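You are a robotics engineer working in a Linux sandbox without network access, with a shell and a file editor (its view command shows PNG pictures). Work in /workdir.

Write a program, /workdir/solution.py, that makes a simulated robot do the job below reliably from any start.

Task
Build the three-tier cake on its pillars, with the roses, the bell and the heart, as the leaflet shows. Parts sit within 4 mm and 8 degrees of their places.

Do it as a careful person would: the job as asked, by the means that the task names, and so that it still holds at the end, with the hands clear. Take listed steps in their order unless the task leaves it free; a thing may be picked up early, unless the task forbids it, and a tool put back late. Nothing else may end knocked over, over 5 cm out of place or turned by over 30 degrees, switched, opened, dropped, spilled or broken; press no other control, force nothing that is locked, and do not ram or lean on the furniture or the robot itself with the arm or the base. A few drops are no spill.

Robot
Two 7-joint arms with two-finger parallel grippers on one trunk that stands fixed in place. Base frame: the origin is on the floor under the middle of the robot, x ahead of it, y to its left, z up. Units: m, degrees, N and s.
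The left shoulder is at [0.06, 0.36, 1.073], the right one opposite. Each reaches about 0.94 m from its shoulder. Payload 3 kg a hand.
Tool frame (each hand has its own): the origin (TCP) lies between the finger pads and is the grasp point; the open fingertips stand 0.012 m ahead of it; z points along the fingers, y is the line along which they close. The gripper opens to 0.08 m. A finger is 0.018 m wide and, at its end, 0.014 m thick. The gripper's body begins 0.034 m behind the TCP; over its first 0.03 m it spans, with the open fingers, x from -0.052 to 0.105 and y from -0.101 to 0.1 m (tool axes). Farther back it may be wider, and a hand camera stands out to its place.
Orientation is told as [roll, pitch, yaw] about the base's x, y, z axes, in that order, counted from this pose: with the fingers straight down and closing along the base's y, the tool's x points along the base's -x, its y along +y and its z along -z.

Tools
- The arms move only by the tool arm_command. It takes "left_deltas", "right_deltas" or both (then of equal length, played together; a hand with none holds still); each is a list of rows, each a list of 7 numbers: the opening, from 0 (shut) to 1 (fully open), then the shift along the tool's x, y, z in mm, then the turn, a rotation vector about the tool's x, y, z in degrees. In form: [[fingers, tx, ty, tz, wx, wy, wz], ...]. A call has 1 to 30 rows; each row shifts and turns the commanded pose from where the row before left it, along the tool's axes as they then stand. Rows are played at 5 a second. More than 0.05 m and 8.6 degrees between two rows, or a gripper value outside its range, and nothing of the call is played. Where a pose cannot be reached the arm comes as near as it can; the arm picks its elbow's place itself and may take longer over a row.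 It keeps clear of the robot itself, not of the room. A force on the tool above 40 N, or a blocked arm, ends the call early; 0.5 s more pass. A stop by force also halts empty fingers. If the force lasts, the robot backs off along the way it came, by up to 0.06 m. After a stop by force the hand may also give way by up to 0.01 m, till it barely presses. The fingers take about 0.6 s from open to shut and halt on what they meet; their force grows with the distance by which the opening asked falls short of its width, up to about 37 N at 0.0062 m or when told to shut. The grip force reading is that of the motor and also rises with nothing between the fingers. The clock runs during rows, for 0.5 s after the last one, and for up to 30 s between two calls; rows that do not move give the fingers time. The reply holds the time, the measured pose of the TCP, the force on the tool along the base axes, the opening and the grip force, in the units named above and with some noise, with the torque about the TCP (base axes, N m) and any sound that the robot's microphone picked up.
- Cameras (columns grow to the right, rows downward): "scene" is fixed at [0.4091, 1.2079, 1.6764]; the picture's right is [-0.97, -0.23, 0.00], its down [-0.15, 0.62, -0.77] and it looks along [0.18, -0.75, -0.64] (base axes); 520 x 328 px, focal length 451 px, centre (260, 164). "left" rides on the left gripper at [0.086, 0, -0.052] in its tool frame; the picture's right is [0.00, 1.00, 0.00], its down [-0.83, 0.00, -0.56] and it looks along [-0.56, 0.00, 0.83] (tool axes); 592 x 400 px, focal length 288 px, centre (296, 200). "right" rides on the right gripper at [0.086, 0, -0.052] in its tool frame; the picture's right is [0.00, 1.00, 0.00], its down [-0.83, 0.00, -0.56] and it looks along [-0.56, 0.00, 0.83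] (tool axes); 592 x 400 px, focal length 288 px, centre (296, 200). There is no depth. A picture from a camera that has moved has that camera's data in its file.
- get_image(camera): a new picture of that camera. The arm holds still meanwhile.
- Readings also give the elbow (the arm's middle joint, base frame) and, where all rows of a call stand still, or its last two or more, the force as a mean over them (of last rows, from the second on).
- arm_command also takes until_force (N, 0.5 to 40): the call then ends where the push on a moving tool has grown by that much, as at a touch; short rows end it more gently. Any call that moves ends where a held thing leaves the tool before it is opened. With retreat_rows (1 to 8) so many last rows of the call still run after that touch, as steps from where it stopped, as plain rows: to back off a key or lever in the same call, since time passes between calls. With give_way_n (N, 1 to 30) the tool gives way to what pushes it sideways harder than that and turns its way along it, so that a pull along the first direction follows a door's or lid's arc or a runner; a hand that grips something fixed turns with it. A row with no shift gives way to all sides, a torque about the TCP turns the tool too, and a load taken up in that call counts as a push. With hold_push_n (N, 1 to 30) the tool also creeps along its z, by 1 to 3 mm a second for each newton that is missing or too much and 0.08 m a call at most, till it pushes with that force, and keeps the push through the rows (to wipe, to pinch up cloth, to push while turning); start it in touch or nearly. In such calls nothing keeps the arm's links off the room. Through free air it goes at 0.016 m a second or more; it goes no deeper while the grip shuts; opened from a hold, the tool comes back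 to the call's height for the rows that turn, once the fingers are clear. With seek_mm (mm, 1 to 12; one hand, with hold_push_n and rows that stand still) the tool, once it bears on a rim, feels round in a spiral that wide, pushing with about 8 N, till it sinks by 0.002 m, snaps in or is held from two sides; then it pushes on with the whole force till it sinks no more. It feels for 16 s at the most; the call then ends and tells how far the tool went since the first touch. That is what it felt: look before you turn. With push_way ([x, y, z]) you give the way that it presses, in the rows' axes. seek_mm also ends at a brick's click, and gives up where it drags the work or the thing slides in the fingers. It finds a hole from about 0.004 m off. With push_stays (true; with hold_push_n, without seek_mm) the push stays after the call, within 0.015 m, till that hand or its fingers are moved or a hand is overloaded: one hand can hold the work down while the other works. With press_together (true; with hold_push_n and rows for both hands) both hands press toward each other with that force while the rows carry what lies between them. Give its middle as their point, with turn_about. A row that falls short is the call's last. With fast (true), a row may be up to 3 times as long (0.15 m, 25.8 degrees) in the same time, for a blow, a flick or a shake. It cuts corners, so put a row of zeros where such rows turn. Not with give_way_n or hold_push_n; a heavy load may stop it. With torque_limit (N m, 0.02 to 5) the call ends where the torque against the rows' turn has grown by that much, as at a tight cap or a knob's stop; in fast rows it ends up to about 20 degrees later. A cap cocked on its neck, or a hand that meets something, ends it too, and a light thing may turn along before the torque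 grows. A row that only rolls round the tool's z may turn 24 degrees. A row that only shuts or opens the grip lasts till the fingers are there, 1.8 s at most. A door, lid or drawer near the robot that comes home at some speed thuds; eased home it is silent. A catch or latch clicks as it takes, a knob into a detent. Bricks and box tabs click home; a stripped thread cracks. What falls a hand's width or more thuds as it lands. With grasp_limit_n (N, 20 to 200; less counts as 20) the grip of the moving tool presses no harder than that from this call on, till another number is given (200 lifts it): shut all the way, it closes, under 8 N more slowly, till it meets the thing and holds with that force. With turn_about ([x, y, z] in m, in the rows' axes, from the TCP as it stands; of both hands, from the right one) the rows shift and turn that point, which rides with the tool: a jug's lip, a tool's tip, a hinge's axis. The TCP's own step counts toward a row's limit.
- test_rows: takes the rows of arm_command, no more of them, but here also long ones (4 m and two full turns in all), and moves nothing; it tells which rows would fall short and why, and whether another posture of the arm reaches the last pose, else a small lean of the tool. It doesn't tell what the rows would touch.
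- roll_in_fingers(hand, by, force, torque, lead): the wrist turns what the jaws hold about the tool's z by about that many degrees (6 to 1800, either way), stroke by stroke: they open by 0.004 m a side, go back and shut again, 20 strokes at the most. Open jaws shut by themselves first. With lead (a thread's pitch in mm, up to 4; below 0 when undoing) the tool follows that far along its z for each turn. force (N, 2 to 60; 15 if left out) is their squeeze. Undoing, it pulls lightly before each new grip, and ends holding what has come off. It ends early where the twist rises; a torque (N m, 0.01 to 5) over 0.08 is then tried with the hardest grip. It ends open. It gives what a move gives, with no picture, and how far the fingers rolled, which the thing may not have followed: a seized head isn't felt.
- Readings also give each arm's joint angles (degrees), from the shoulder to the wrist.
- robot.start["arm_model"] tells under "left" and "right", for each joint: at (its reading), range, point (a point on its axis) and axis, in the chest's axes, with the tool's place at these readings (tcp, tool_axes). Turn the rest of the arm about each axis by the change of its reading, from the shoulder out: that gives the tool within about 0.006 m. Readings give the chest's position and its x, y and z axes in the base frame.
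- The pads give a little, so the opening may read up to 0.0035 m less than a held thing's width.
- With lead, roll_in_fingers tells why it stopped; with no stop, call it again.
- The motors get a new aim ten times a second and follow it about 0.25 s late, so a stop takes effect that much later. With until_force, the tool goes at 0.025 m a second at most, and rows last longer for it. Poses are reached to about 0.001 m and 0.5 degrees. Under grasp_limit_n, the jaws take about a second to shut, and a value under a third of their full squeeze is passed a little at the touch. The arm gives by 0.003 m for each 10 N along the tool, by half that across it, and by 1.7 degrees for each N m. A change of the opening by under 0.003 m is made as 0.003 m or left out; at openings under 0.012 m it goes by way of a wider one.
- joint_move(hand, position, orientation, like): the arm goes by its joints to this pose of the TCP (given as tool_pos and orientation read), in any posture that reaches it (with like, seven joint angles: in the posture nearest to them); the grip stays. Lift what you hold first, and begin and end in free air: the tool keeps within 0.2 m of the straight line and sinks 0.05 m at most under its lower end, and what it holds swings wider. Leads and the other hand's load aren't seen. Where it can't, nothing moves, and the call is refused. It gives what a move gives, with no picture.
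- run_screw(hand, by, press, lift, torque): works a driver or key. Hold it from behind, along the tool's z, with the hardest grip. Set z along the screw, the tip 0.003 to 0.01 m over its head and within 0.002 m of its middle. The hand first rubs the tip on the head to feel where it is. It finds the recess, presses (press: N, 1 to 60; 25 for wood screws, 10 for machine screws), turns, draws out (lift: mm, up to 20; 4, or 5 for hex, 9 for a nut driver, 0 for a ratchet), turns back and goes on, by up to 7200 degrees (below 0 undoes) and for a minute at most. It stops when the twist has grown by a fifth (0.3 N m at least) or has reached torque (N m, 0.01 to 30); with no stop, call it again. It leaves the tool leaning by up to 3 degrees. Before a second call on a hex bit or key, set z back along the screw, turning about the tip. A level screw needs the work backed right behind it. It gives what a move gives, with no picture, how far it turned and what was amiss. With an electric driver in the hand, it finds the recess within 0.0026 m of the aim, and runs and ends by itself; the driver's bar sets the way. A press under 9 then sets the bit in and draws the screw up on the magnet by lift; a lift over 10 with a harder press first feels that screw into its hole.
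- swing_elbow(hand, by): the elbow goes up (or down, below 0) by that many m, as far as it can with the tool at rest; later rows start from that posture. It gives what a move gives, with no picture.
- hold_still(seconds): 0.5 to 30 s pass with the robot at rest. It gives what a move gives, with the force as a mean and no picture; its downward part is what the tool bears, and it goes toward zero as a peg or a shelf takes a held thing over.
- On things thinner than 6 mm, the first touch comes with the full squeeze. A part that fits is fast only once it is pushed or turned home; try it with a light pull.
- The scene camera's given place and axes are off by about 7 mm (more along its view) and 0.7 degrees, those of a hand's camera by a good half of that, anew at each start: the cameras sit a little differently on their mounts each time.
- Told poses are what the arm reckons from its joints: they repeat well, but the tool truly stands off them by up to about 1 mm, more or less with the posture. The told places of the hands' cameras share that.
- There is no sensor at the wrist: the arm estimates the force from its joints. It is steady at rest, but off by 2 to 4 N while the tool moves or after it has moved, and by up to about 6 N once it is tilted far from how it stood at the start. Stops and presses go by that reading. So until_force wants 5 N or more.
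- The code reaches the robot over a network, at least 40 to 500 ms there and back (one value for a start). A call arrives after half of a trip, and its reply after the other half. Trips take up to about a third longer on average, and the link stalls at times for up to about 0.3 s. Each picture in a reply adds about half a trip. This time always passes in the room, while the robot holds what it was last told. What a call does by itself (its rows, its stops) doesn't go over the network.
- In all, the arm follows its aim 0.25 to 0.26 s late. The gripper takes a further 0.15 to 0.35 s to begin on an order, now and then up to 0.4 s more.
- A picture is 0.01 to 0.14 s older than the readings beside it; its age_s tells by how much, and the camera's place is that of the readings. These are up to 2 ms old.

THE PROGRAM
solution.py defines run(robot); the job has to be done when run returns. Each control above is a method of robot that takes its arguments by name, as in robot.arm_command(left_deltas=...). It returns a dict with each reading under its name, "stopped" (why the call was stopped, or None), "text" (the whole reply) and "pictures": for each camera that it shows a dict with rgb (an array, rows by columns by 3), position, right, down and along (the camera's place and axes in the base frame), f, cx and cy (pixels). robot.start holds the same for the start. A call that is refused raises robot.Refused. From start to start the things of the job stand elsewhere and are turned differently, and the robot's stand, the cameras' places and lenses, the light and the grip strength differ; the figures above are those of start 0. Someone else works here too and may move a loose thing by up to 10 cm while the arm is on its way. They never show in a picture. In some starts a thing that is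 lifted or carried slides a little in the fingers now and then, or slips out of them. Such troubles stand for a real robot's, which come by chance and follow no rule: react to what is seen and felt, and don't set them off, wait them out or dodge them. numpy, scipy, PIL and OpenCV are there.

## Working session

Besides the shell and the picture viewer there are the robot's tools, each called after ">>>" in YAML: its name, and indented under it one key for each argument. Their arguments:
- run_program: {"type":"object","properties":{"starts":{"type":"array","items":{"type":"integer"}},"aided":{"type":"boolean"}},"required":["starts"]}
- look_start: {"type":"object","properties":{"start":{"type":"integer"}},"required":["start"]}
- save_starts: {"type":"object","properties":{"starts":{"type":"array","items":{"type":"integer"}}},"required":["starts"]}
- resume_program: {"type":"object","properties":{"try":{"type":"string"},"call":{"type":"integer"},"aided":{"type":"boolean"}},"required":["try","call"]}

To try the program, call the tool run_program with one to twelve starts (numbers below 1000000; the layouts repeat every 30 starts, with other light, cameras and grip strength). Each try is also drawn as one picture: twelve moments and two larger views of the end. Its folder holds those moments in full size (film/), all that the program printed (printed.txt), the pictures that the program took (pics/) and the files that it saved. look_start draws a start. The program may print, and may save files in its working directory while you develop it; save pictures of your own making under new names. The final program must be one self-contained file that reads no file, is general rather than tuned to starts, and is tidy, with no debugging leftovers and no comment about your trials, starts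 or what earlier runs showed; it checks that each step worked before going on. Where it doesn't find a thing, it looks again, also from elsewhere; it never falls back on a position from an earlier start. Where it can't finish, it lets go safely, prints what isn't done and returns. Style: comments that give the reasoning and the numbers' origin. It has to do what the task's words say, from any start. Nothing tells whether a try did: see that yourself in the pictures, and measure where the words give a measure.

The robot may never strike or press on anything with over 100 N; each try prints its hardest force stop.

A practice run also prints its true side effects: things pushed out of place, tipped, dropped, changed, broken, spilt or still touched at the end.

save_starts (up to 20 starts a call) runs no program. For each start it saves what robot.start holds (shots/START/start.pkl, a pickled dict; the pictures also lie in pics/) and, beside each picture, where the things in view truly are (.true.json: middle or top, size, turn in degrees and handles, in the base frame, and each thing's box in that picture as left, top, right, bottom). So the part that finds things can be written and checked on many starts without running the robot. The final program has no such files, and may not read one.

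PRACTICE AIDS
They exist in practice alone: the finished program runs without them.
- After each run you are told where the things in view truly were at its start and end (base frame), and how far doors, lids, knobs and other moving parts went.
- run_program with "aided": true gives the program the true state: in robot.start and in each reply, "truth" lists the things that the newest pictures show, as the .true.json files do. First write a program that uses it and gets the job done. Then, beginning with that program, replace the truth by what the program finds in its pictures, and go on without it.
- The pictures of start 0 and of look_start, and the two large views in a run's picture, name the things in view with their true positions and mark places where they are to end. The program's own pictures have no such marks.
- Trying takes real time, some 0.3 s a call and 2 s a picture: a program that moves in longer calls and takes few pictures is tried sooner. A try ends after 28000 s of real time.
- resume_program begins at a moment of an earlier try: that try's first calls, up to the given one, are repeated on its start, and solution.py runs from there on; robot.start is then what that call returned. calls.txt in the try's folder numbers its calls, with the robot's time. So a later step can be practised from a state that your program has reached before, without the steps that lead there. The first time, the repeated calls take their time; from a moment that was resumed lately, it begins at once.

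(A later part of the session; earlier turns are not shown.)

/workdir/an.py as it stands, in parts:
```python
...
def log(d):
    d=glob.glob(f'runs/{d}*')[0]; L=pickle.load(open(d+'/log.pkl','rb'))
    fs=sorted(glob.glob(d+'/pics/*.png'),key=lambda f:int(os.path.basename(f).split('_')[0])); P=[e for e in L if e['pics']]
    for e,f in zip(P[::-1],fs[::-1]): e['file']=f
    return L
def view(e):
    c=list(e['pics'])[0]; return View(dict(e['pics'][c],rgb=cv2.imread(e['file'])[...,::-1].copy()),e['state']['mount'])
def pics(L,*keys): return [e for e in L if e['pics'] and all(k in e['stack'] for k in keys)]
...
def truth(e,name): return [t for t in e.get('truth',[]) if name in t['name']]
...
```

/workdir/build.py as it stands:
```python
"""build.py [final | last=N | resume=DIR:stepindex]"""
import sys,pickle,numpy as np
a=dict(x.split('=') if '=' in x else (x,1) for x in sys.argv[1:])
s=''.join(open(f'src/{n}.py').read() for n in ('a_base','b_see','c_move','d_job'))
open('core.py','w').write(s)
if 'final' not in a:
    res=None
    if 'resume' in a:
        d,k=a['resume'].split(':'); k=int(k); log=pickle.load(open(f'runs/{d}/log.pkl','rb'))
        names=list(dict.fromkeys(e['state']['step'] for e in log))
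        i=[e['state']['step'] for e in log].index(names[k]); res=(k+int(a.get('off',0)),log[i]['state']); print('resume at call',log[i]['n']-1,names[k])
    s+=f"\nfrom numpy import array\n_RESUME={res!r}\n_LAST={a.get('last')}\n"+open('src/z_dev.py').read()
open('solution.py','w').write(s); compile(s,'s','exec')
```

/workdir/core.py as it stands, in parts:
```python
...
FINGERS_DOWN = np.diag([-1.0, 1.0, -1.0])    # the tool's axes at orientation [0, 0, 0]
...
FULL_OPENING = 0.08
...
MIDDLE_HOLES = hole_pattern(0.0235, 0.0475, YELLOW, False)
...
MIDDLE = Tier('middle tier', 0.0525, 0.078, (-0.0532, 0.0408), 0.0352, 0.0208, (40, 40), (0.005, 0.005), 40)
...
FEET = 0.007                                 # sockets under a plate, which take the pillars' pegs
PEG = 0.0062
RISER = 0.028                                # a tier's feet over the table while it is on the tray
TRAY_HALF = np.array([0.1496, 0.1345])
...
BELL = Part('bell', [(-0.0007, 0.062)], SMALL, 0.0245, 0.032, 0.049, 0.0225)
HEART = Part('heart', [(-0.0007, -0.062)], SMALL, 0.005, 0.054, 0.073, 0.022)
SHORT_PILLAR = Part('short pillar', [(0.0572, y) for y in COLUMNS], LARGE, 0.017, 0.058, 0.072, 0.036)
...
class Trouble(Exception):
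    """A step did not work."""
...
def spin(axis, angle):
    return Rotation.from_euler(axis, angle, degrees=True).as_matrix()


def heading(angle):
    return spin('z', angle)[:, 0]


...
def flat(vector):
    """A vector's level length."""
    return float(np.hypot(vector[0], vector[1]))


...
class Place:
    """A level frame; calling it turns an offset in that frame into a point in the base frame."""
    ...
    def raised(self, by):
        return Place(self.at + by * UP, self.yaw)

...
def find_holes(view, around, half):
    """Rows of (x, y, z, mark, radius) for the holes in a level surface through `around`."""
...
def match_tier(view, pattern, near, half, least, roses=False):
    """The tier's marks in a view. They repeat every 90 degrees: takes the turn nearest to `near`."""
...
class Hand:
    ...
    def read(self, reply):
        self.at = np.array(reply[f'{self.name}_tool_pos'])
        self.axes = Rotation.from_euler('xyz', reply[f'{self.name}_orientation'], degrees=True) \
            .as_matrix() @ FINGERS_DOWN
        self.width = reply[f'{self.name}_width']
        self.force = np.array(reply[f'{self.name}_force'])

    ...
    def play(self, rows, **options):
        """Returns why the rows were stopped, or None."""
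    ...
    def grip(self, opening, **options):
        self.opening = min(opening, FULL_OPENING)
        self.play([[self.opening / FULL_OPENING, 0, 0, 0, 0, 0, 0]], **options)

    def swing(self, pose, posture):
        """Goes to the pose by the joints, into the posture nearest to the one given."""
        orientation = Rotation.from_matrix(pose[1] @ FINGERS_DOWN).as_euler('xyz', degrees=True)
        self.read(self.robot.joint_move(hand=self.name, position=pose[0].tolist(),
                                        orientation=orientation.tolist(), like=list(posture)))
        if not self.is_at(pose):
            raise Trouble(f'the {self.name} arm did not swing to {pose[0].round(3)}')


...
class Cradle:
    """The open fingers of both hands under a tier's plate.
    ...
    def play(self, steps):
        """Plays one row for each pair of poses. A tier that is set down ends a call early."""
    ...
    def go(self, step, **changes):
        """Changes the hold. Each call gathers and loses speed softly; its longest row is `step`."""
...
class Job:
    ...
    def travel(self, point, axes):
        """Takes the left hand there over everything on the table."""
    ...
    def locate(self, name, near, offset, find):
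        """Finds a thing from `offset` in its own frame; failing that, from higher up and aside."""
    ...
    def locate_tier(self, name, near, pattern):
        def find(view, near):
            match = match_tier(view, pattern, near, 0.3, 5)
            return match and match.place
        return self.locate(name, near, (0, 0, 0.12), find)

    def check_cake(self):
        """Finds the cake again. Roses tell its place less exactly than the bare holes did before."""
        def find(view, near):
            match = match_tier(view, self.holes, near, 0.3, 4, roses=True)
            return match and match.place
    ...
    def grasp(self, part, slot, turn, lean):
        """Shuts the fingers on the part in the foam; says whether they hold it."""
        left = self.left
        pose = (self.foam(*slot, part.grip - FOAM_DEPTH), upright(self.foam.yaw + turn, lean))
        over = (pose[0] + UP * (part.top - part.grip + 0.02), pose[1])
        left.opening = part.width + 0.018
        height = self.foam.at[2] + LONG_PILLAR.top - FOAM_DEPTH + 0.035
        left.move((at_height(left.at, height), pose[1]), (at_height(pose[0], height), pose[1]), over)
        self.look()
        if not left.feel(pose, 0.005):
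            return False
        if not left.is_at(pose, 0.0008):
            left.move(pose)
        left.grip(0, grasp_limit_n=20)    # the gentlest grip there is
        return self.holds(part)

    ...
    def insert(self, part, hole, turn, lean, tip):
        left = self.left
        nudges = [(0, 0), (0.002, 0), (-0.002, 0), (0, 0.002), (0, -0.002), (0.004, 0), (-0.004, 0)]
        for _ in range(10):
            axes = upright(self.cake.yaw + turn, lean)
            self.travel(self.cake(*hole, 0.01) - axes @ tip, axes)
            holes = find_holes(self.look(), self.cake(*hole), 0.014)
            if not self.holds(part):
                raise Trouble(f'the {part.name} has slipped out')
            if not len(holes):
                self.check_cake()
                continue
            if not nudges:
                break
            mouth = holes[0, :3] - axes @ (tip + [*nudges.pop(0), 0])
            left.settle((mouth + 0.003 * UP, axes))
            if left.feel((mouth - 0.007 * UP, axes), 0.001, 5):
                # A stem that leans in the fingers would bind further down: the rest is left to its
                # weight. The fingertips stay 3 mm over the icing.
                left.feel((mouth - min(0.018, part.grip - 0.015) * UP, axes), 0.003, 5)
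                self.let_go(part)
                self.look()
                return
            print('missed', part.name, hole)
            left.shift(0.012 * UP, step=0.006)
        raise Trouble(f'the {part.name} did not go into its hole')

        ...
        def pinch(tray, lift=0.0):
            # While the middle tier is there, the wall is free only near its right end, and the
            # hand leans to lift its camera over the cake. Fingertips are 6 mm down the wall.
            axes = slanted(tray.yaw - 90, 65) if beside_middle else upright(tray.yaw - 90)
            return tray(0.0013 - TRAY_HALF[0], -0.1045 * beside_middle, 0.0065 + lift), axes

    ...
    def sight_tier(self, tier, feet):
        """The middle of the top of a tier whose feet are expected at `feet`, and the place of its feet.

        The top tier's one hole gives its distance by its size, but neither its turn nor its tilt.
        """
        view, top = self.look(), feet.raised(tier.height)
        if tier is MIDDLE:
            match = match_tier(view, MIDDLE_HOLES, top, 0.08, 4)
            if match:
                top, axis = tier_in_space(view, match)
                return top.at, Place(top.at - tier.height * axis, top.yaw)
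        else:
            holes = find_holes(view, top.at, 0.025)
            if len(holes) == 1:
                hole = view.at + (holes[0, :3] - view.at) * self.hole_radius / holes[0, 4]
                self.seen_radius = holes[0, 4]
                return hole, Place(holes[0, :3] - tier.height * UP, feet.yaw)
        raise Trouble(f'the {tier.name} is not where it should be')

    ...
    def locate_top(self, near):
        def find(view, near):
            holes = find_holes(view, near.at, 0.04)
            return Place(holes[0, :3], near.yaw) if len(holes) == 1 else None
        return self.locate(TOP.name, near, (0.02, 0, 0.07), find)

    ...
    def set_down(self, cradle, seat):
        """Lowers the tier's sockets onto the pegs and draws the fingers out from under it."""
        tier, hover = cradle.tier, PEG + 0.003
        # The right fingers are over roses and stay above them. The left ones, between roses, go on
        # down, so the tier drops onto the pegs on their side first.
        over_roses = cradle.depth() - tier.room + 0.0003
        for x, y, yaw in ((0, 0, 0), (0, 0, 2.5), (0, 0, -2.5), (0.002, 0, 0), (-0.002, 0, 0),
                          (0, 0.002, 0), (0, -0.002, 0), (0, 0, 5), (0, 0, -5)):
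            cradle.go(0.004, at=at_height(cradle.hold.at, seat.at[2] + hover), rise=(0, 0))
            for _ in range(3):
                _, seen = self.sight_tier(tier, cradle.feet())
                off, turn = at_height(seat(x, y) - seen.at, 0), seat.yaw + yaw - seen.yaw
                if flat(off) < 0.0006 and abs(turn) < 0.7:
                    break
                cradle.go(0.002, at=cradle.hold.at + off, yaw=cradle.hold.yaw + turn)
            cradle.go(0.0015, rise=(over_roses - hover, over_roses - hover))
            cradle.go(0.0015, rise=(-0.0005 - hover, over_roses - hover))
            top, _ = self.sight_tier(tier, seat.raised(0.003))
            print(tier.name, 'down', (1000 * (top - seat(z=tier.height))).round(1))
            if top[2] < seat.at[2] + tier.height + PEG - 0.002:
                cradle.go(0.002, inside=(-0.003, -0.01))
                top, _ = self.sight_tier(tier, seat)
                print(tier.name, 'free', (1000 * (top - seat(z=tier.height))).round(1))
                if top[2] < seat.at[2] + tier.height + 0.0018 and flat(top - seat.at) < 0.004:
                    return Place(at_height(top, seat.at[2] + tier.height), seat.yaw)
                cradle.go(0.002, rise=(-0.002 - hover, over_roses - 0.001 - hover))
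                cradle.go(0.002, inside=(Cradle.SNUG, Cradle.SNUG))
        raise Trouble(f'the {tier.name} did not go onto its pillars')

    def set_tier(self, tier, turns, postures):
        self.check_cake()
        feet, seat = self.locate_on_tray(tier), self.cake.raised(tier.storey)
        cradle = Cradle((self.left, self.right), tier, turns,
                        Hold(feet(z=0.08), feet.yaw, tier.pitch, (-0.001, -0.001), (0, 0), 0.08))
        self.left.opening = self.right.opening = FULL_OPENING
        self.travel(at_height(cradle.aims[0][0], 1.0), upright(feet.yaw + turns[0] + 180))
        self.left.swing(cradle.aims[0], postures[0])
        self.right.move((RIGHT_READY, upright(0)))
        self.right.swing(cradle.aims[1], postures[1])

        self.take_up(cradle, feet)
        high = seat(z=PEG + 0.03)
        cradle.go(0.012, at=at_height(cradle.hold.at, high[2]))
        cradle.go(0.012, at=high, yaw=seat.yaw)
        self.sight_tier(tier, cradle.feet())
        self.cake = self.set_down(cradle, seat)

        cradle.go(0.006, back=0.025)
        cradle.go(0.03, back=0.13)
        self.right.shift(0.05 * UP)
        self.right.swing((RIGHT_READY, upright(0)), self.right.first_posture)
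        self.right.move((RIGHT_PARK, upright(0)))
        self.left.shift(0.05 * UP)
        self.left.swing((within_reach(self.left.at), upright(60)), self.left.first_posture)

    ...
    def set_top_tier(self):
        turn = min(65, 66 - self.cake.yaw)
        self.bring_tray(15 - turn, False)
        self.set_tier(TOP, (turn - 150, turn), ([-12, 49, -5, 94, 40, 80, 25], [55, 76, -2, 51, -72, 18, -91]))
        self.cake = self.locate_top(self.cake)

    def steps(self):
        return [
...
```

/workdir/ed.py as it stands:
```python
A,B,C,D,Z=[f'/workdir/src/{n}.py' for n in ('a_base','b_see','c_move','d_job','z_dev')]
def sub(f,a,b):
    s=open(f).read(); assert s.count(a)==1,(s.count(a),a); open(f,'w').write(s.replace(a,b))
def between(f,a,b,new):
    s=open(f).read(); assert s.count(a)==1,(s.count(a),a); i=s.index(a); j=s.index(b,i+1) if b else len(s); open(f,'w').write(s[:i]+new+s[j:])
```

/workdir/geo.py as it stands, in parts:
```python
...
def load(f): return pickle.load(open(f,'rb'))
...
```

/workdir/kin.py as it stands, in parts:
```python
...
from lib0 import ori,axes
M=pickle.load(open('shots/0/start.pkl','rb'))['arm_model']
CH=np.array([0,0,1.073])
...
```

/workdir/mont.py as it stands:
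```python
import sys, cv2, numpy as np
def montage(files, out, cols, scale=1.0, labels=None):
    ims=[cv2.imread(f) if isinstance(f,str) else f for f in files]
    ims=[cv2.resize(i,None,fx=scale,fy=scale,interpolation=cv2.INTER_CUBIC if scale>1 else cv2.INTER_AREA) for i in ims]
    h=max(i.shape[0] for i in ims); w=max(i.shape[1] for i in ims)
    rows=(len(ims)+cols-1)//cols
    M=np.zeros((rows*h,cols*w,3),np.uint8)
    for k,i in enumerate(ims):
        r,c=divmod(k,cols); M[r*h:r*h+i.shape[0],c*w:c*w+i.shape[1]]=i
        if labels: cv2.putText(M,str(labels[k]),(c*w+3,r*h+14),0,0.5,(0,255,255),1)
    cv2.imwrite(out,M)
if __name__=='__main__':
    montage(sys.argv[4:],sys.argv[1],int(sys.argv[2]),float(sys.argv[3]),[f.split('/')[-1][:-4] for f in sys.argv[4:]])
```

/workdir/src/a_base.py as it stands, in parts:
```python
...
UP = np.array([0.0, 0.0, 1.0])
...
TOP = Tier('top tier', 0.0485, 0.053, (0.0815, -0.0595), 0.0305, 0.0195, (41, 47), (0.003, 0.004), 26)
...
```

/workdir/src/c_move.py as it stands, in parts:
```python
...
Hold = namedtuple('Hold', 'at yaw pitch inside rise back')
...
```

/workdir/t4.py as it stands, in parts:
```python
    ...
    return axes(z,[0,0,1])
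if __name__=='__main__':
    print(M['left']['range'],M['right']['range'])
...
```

View /workdir/v/a.png

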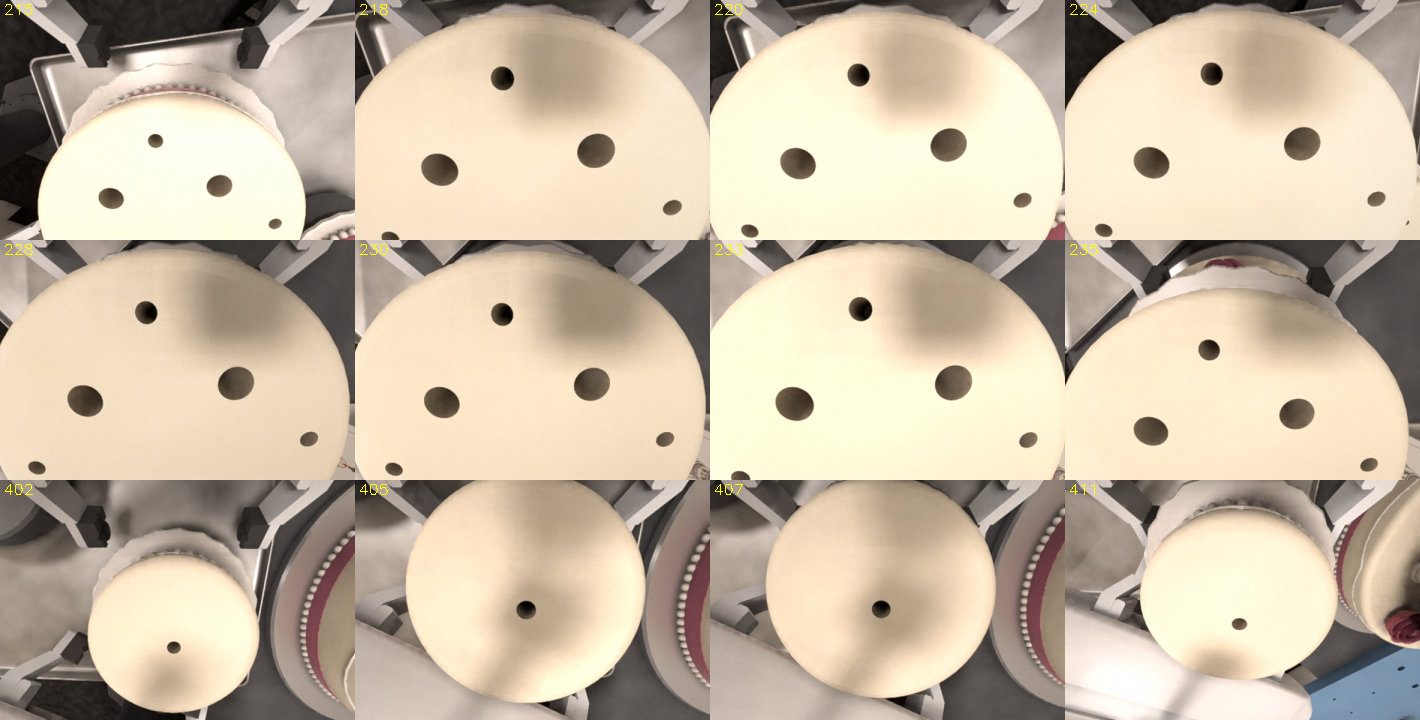

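```bash
cd /workdir && cat > t14.py <<'E'
import sys
from an import *
for d in sys.argv[1:]:
  L=log(d)
  for e in pics(L,'sight_tier')[:20]:
    if e['loc']['tier']!='top tier': continue
    v=view(e); t=truth(e,'top cake')[0]; top=np.array(t['centre'])+UP*0.0242
    h=find_holes(v,top,0.025); hold=Hold(*e['cradle'][0])
    if len(h): 
        r=e['state']['hole_radius']; p=v.at+(h[0,:3]-v.at)*r/h[0,4]
        print(d,e['n'],e['stack'][2],'lvl@true',((h[0,:3]-top)*1000).round(1),'r %.2f %.2f'%(h[0,4]*1000,r*1000),'rad',((p-top)*1000).round(1),'true-hold',((top-UP*TOP.height-hold.at)*1000).round(1),t['tilt'],'cam',((v.at-top)*1000).round(), 'cake',(e['state']['cake'][0]*1000).round(1))
E
python3 t14.py 032_start0 032_start12
```

```text
032_start0 416 take_up lvl@true [-1.2  0.1  0. ] r 3.04 3.00 rad [-0.8  0.4  1. ] true-hold [1.1 0.1 1.7] 0 cam [26. 23. 67.] cake [713.5 182.9 894.2]
032_start0 419 take_up lvl@true [-1.   0.2  0. ] r 3.05 3.00 rad [-0.8  0.3  0.8] true-hold [ 1.1 -0.2  1.7] 0 cam [11.  8. 52.] cake [713.5 182.9 894.2]
032_start0 421 take_up lvl@true [-1.7 -0.4  0. ] r 3.02 3.00 rad [-1.6 -0.4  0.3] true-hold [ 1.1 -0.2 -0.3] 1 cam [10.  7. 53.] cake [713.5 182.9 894.2]
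032_start0 425 take_up lvl@true [-1.9 -0.8  0. ] r 3.00 3.00 rad [-2.  -0.8 -0. ] true-hold [ 0.1 -1.2  0.7] 2 cam [27. 25. 55.] cake [713.5 182.9 894.2]
032_start0 429 set_tier lvl@true [-1.4  0.1 -0. ] r 2.99 3.04 rad [-1.4 -0.4 -0.9] true-hold [ 2.5 -1.9  0.8] 1 cam [-4. 37. 54.] cake [713.5 182.9 894.2]
032_start0 431 set_down lvl@true [-1. -0. -0.] r 3.01 3.04 rad [-1.  -0.3 -0.4] true-hold [ 1.5 -1.9  0.8] 1 cam [-3. 37. 54.] cake [713.5 182.9 894.2]
032_start0 433 set_down lvl@true [-1.4 -0.1 -0. ] r 2.99 3.04 rad [-1.3 -0.7 -0.9] true-hold [ 2.  -1.4  0.8] 1 cam [-4. 37. 54.] cake [713.5 182.9 894.2]
032_start0 436 set_down lvl@true [-0.8  1.7  0. ] r 3.04 3.04 rad [-0.8  1.7 -0. ] true-hold [ 2.  -1.4 -5.2] 2 cam [-3. 37. 52.] cake [713.5 182.9 894.2]
032_start0 438 set_down lvl@true [-1.5  1.   0. ] r 3.04 3.04 rad [-1.5  1.   0. ] true-hold [-0.  -3.4 -8.2] 1 cam [-2. 47. 54.] cake [713.5 182.9 894.2]
032_start12 402 take_up lvl@true [-0.9  0.1  0. ] r 2.98 3.00 rad [-1.1 -0.1 -0.5] true-hold [ 0.3 -1.1  1.4] 0 cam [27. 28. 68.] cake [724.5 224.7 894.5]
032_start12 405 take_up lvl@true [-1.3  0.3  0. ] r 3.01 3.00 rad [-1.2  0.3  0.1] true-hold [ 0.7 -0.4  1.4] 0 cam [12. 12. 51.] cake [724.5 224.7 894.5]
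032_start12 407 take_up lvl@true [-1.5 -0.1  0. ] r 2.96 3.00 rad [-1.6 -0.3 -0.6] true-hold [ 0.7 -0.4 -0.6] 1 cam [12. 12. 53.] cake [724.5 224.7 894.5]
032_start12 411 take_up lvl@true [-0.9 -0.6  0. ] r 2.93 3.00 rad [-1.6 -1.3 -1.3] true-hold [-0.3 -2.4  0.4] 1 cam [29. 29. 54.] cake [724.5 224.7 894.5]
032_start12 415 set_tier lvl@true [-0.1 -1.2 -0. ] r 2.94 2.95 rad [-0.1 -1.4 -0.2] true-hold [ 0.5 -0.7 -0.5] 1 cam [-4. 41. 54.] cake [724.5 224.7 894.5]
032_start12 417 set_down lvl@true [-0.9 -0.2 -0. ] r 2.92 2.95 rad [-0.9 -0.6 -0.6] true-hold [ 1.5 -1.7  0.5] 1 cam [-5. 41. 53.] cake [724.5 224.7 894.5]
032_start12 419 set_down lvl@true [-0.7 -0.8 -0. ] r 2.94 2.95 rad [-0.7 -1.  -0.3] true-hold [ 1.2 -1.   0.5] 1 cam [-5. 41. 53.] cake [724.5 224.7 894.5]
032_start12 422 set_down lvl@true [0.4 1.4 0. ] r 3.00 2.95 rad [0.3 2.  0.8] true-hold [ 0.2  1.  -5.5] 4 cam [-4. 38. 50.] cake [724.5 224.7 894.5]
032_start12 424 set_down lvl@true [-0.1  0.   0. ] r 2.98 2.95 rad [-0.2  0.4  0.5] true-hold [1.2 0.  1.5] 2 cam [-6. 38. 51.] cake [724.5 224.7 894.5]
032_start12 426 set_down lvl@true [-0.  -0.2 -0. ] r 2.98 2.95 rad [-0.1  0.2  0.5] true-hold [ 0.7 -0.8  0.5] 1 cam [-6. 40. 52.] cake [724.5 224.7 894.5]
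032_start12 429 set_down lvl@true [0.4 1.4 0. ] r 3.05 2.95 rad [0.2 2.6 1.6] true-hold [ 0.7  0.2 -6.5] 4 cam [-5. 39. 51.] cake [724.5 224.7 894.5]
032_start12 431 set_down lvl@true [-0.3  0.2 -0. ] r 3.00 2.95 rad [-0.4  0.7  0.7] true-hold [ 0.7 -0.8  0.5] 1 cam [-6. 40. 53.] cake [724.5 224.7 894.5]
```

```bash
cd /workdir && cat > e1.py <<'E'
from ed import *
sub(A,"SMALL, 0.005, 0.054","SMALL, 0.006, 0.054")
sub(D,"match_tier(view, MIDDLE_HOLES, top, 0.08, 4)","match_tier(view, MIDDLE_HOLES, top, 0.08, 3)")
sub(D,"""        def find(view, near):
            match = match_tier(view, self.holes, near, 0.3, 4, roses=True)
            return match and match.place
        cake = self.locate('cake', self.cake, (-0.025, 0, 0.16), find)
""","""        def find(view, near):
            match = match_tier(view, self.holes, near, 0.3, 4, roses=True)
            return match and match.place
        if self.holes is None:
            cake = self.locate_top(self.cake)
        else:
            cake = self.locate('cake', self.cake, (-0.025, 0, 0.16), find)
""")
sub(D,"""        self.cake = self.locate_top(self.cake)

    def steps""","""        self.holes = None
        self.cake = self.locate_top(self.cake)

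    def steps""")
sub(D,"self.travel(self.cake(*hole, 0.01) - axes @ tip, axes)","self.travel(self.cake(*hole, 0.02) - axes @ tip, axes)")
sub(D,"""        left.grip(0, grasp_limit_n=20)    # the gentlest grip there is
""","""        left.pinch(part.width)
""")
sub(C,"""    def swing(self""","""    def pinch(self, width):
        \"\"\"Shuts on a thing with the gentlest grip there is. Under 6 mm the first touch would come
        with the full squeeze, so there the jaws are brought up in steps first.\"\"\"
        if width < 0.01:
            self.play([[opening / FULL_OPENING, 0, 0, 0, 0, 0, 0] for opening in width + np.array(
                [0.01, 0.0055, 0.0055, 0.0015, 0.0015, 0.0015])], grasp_limit_n=20)
        self.grip(0, grasp_limit_n=20)

    def swing(self""")
between(D,"""            top, _ = self.sight_tier(tier, seat.raised(0.003))""","""    def set_tier(""","""            top, _ = self.sight_tier(tier, seat.raised(0.003))
            print(tier.name, 'down', (1000 * (top - seat(z=tier.height))).round(1))
            cradle.go(0.002, inside=(-0.003, -0.01))
            top, _ = self.sight_tier(tier, seat)
            print(tier.name, 'free', (1000 * (top - seat(z=tier.height))).round(1))
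            if top[2] < seat.at[2] + tier.height + PEG / 2 and flat(top - seat.at) < 0.005:
                return
            cradle.go(0.002, rise=(-0.002 - hover, over_roses - 0.001 - hover))
            cradle.go(0.002, inside=(Cradle.SNUG, Cradle.SNUG))
        raise Trouble(f'the {tier.name} did not go onto its pillars')

    def centre(self, cradle, seat):
        \"\"\"On their way out the right fingers drag the tier to the end of its 2 mm of play. Their
        ends push its plate back to the middle, while the left camera watches from above.\"\"\"
        tier, way = cradle.tier, heading(cradle.hold.yaw + cradle.turns[1])
        ahead, _, up = spin('y', tier.carrying) @ ([0.012, 0, 0] - Cradle.CORNER[::-1])
        cradle.go(0.006, back=0.025)
        cradle.go(0.02, at=seat.at, rise=(0.09, PLATE - up), inside=(-0.01, -ahead - 0.007), back=0)
        depth = -0.001
        for _ in range(4):
            _, feet = self.sight_tier(tier, seat)
            short = (seat.at - feet.at) @ way
            print(tier.name, 'short', (1000 * short).round(1), (1000 * (feet.at - seat.at)).round(1))
            if short < 0.0007:
                break
            if cradle.hold.inside[1] > -ahead - 0.006:
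                depth = min(depth + short, 0.002)
            cradle.go(0.0015, inside=(-0.01, depth - ahead))
        cradle.go(0.006, inside=(-0.01, -ahead - 0.015))

""")
sub(D,"""        self.cake = self.set_down(cradle, seat)

        cradle.go(0.006, back=0.025)
        cradle.go(0.03, back=0.13)
""","""        self.set_down(cradle, seat)
        self.centre(cradle, seat)
        self.cake = seat.raised(tier.height)

        cradle.go(0.03, rise=(0.03, 0.01), inside=(-0.01, -0.02), back=0.13)
""")
sub(A,"PEG = 0.0062\n","PLATE = 0.003                                # its thickness\nPEG = 0.0062\n")
E
python3 e1.py && python3 build.py && python3 -c "
from core import *
for t in (MIDDLE,TOP): print(spin('y', t.carrying) @ ([0.012, 0, 0] - Cradle.CORNER[::-1]))
"
```

```text
[ 0.00838673  0.         -0.01878597]
[ 0.01268235  0.         -0.01619901]
```

```bash
cd /workdir && python3 - <<'E'
from ed import *
sub(D,"rise=(0.09, PLATE - up), inside=(-0.01, -ahead - 0.007)","rise=(0.09, PLATE - up), inside=(-0.02, -ahead - 0.007)")
sub(D,"inside=(-0.01, depth - ahead)","inside=(-0.02, depth - ahead)")
sub(D,"inside=(-0.01, -ahead - 0.015)","inside=(-0.02, -ahead - 0.015)")
E
python3 build.py && cat > stub.py <<'E'
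from core import *
import pickle
class R:
    class Refused(Exception): pass
    def __init__(s):
        s.start=pickle.load(open('shots/0/start.pkl','rb')); s.p={h:[np.array(s.start[h+'_tool_pos']),FINGERS_DOWN.copy(),0.08] for h in('left','right')}; s.rows=0
    def rep(s):
        r={'stopped':None}
        for h,(p,R_,w) in s.p.items():
            r[h+'_tool_pos']=p.tolist(); r[h+'_orientation']=Rotation.from_matrix(R_@FINGERS_DOWN).as_euler('xyz',degrees=True).tolist(); r[h+'_width']=w; r[h+'_force']=[0,0,0]
        return r
    def arm_command(s,**k):
        for h in s.p:
            rows=k.get(h+'_deltas',[]); assert len(rows)<=30
            for r in rows:
                assert np.linalg.norm(r[1:4])<=50 and np.linalg.norm(r[4:])<=8.6 and 0<=r[0]<=1,r
                p,R_,w=s.p[h]; s.p[h]=[p+R_@r[1:4]/1000,R_@Rotation.from_rotvec(r[4:],degrees=True).as_matrix(),r[0]*0.08]; s.rows+=1
        return s.rep()
    def joint_move(s,hand,position,orientation,like):
        s.p[hand][:2]=[np.array(position),Rotation.from_euler('xyz',orientation,degrees=True).as_matrix()@FINGERS_DOWN]; return s.rep()
if __name__=='__main__':
    r=R(); j=Job(r); seat=Place([0.716,0.183,0.842],3)
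    c=Cradle((j.left,j.right),MIDDLE,(-98,42),Hold(seat(z=0.0092),3,(40,40),(-0.003,-0.01),(-0.0097,-0.004),0))
    for h,a in zip(c.hands,c.aims): h.swing(a,[0]*7)
    j.sight_tier=lambda t,f:(None,Place(f.at-0.002*heading(45),0))
    j.centre(c,seat); print(j.left.at,j.right.at,r.rows); j.left.pinch(0.006)
E
python3 stub.py
```

```text
middle tier short 2.0 [-1.4 -1.4  0. ]
middle tier short 2.0 [-1.4 -1.4  0. ]
middle tier short 2.0 [-1.4 -1.4  0. ]
middle tier short 2.0 [-1.4 -1.4  0. ]
[0.72364953 0.27043449 0.92792748] [0.65154353 0.11854353 0.85971345] 76
```

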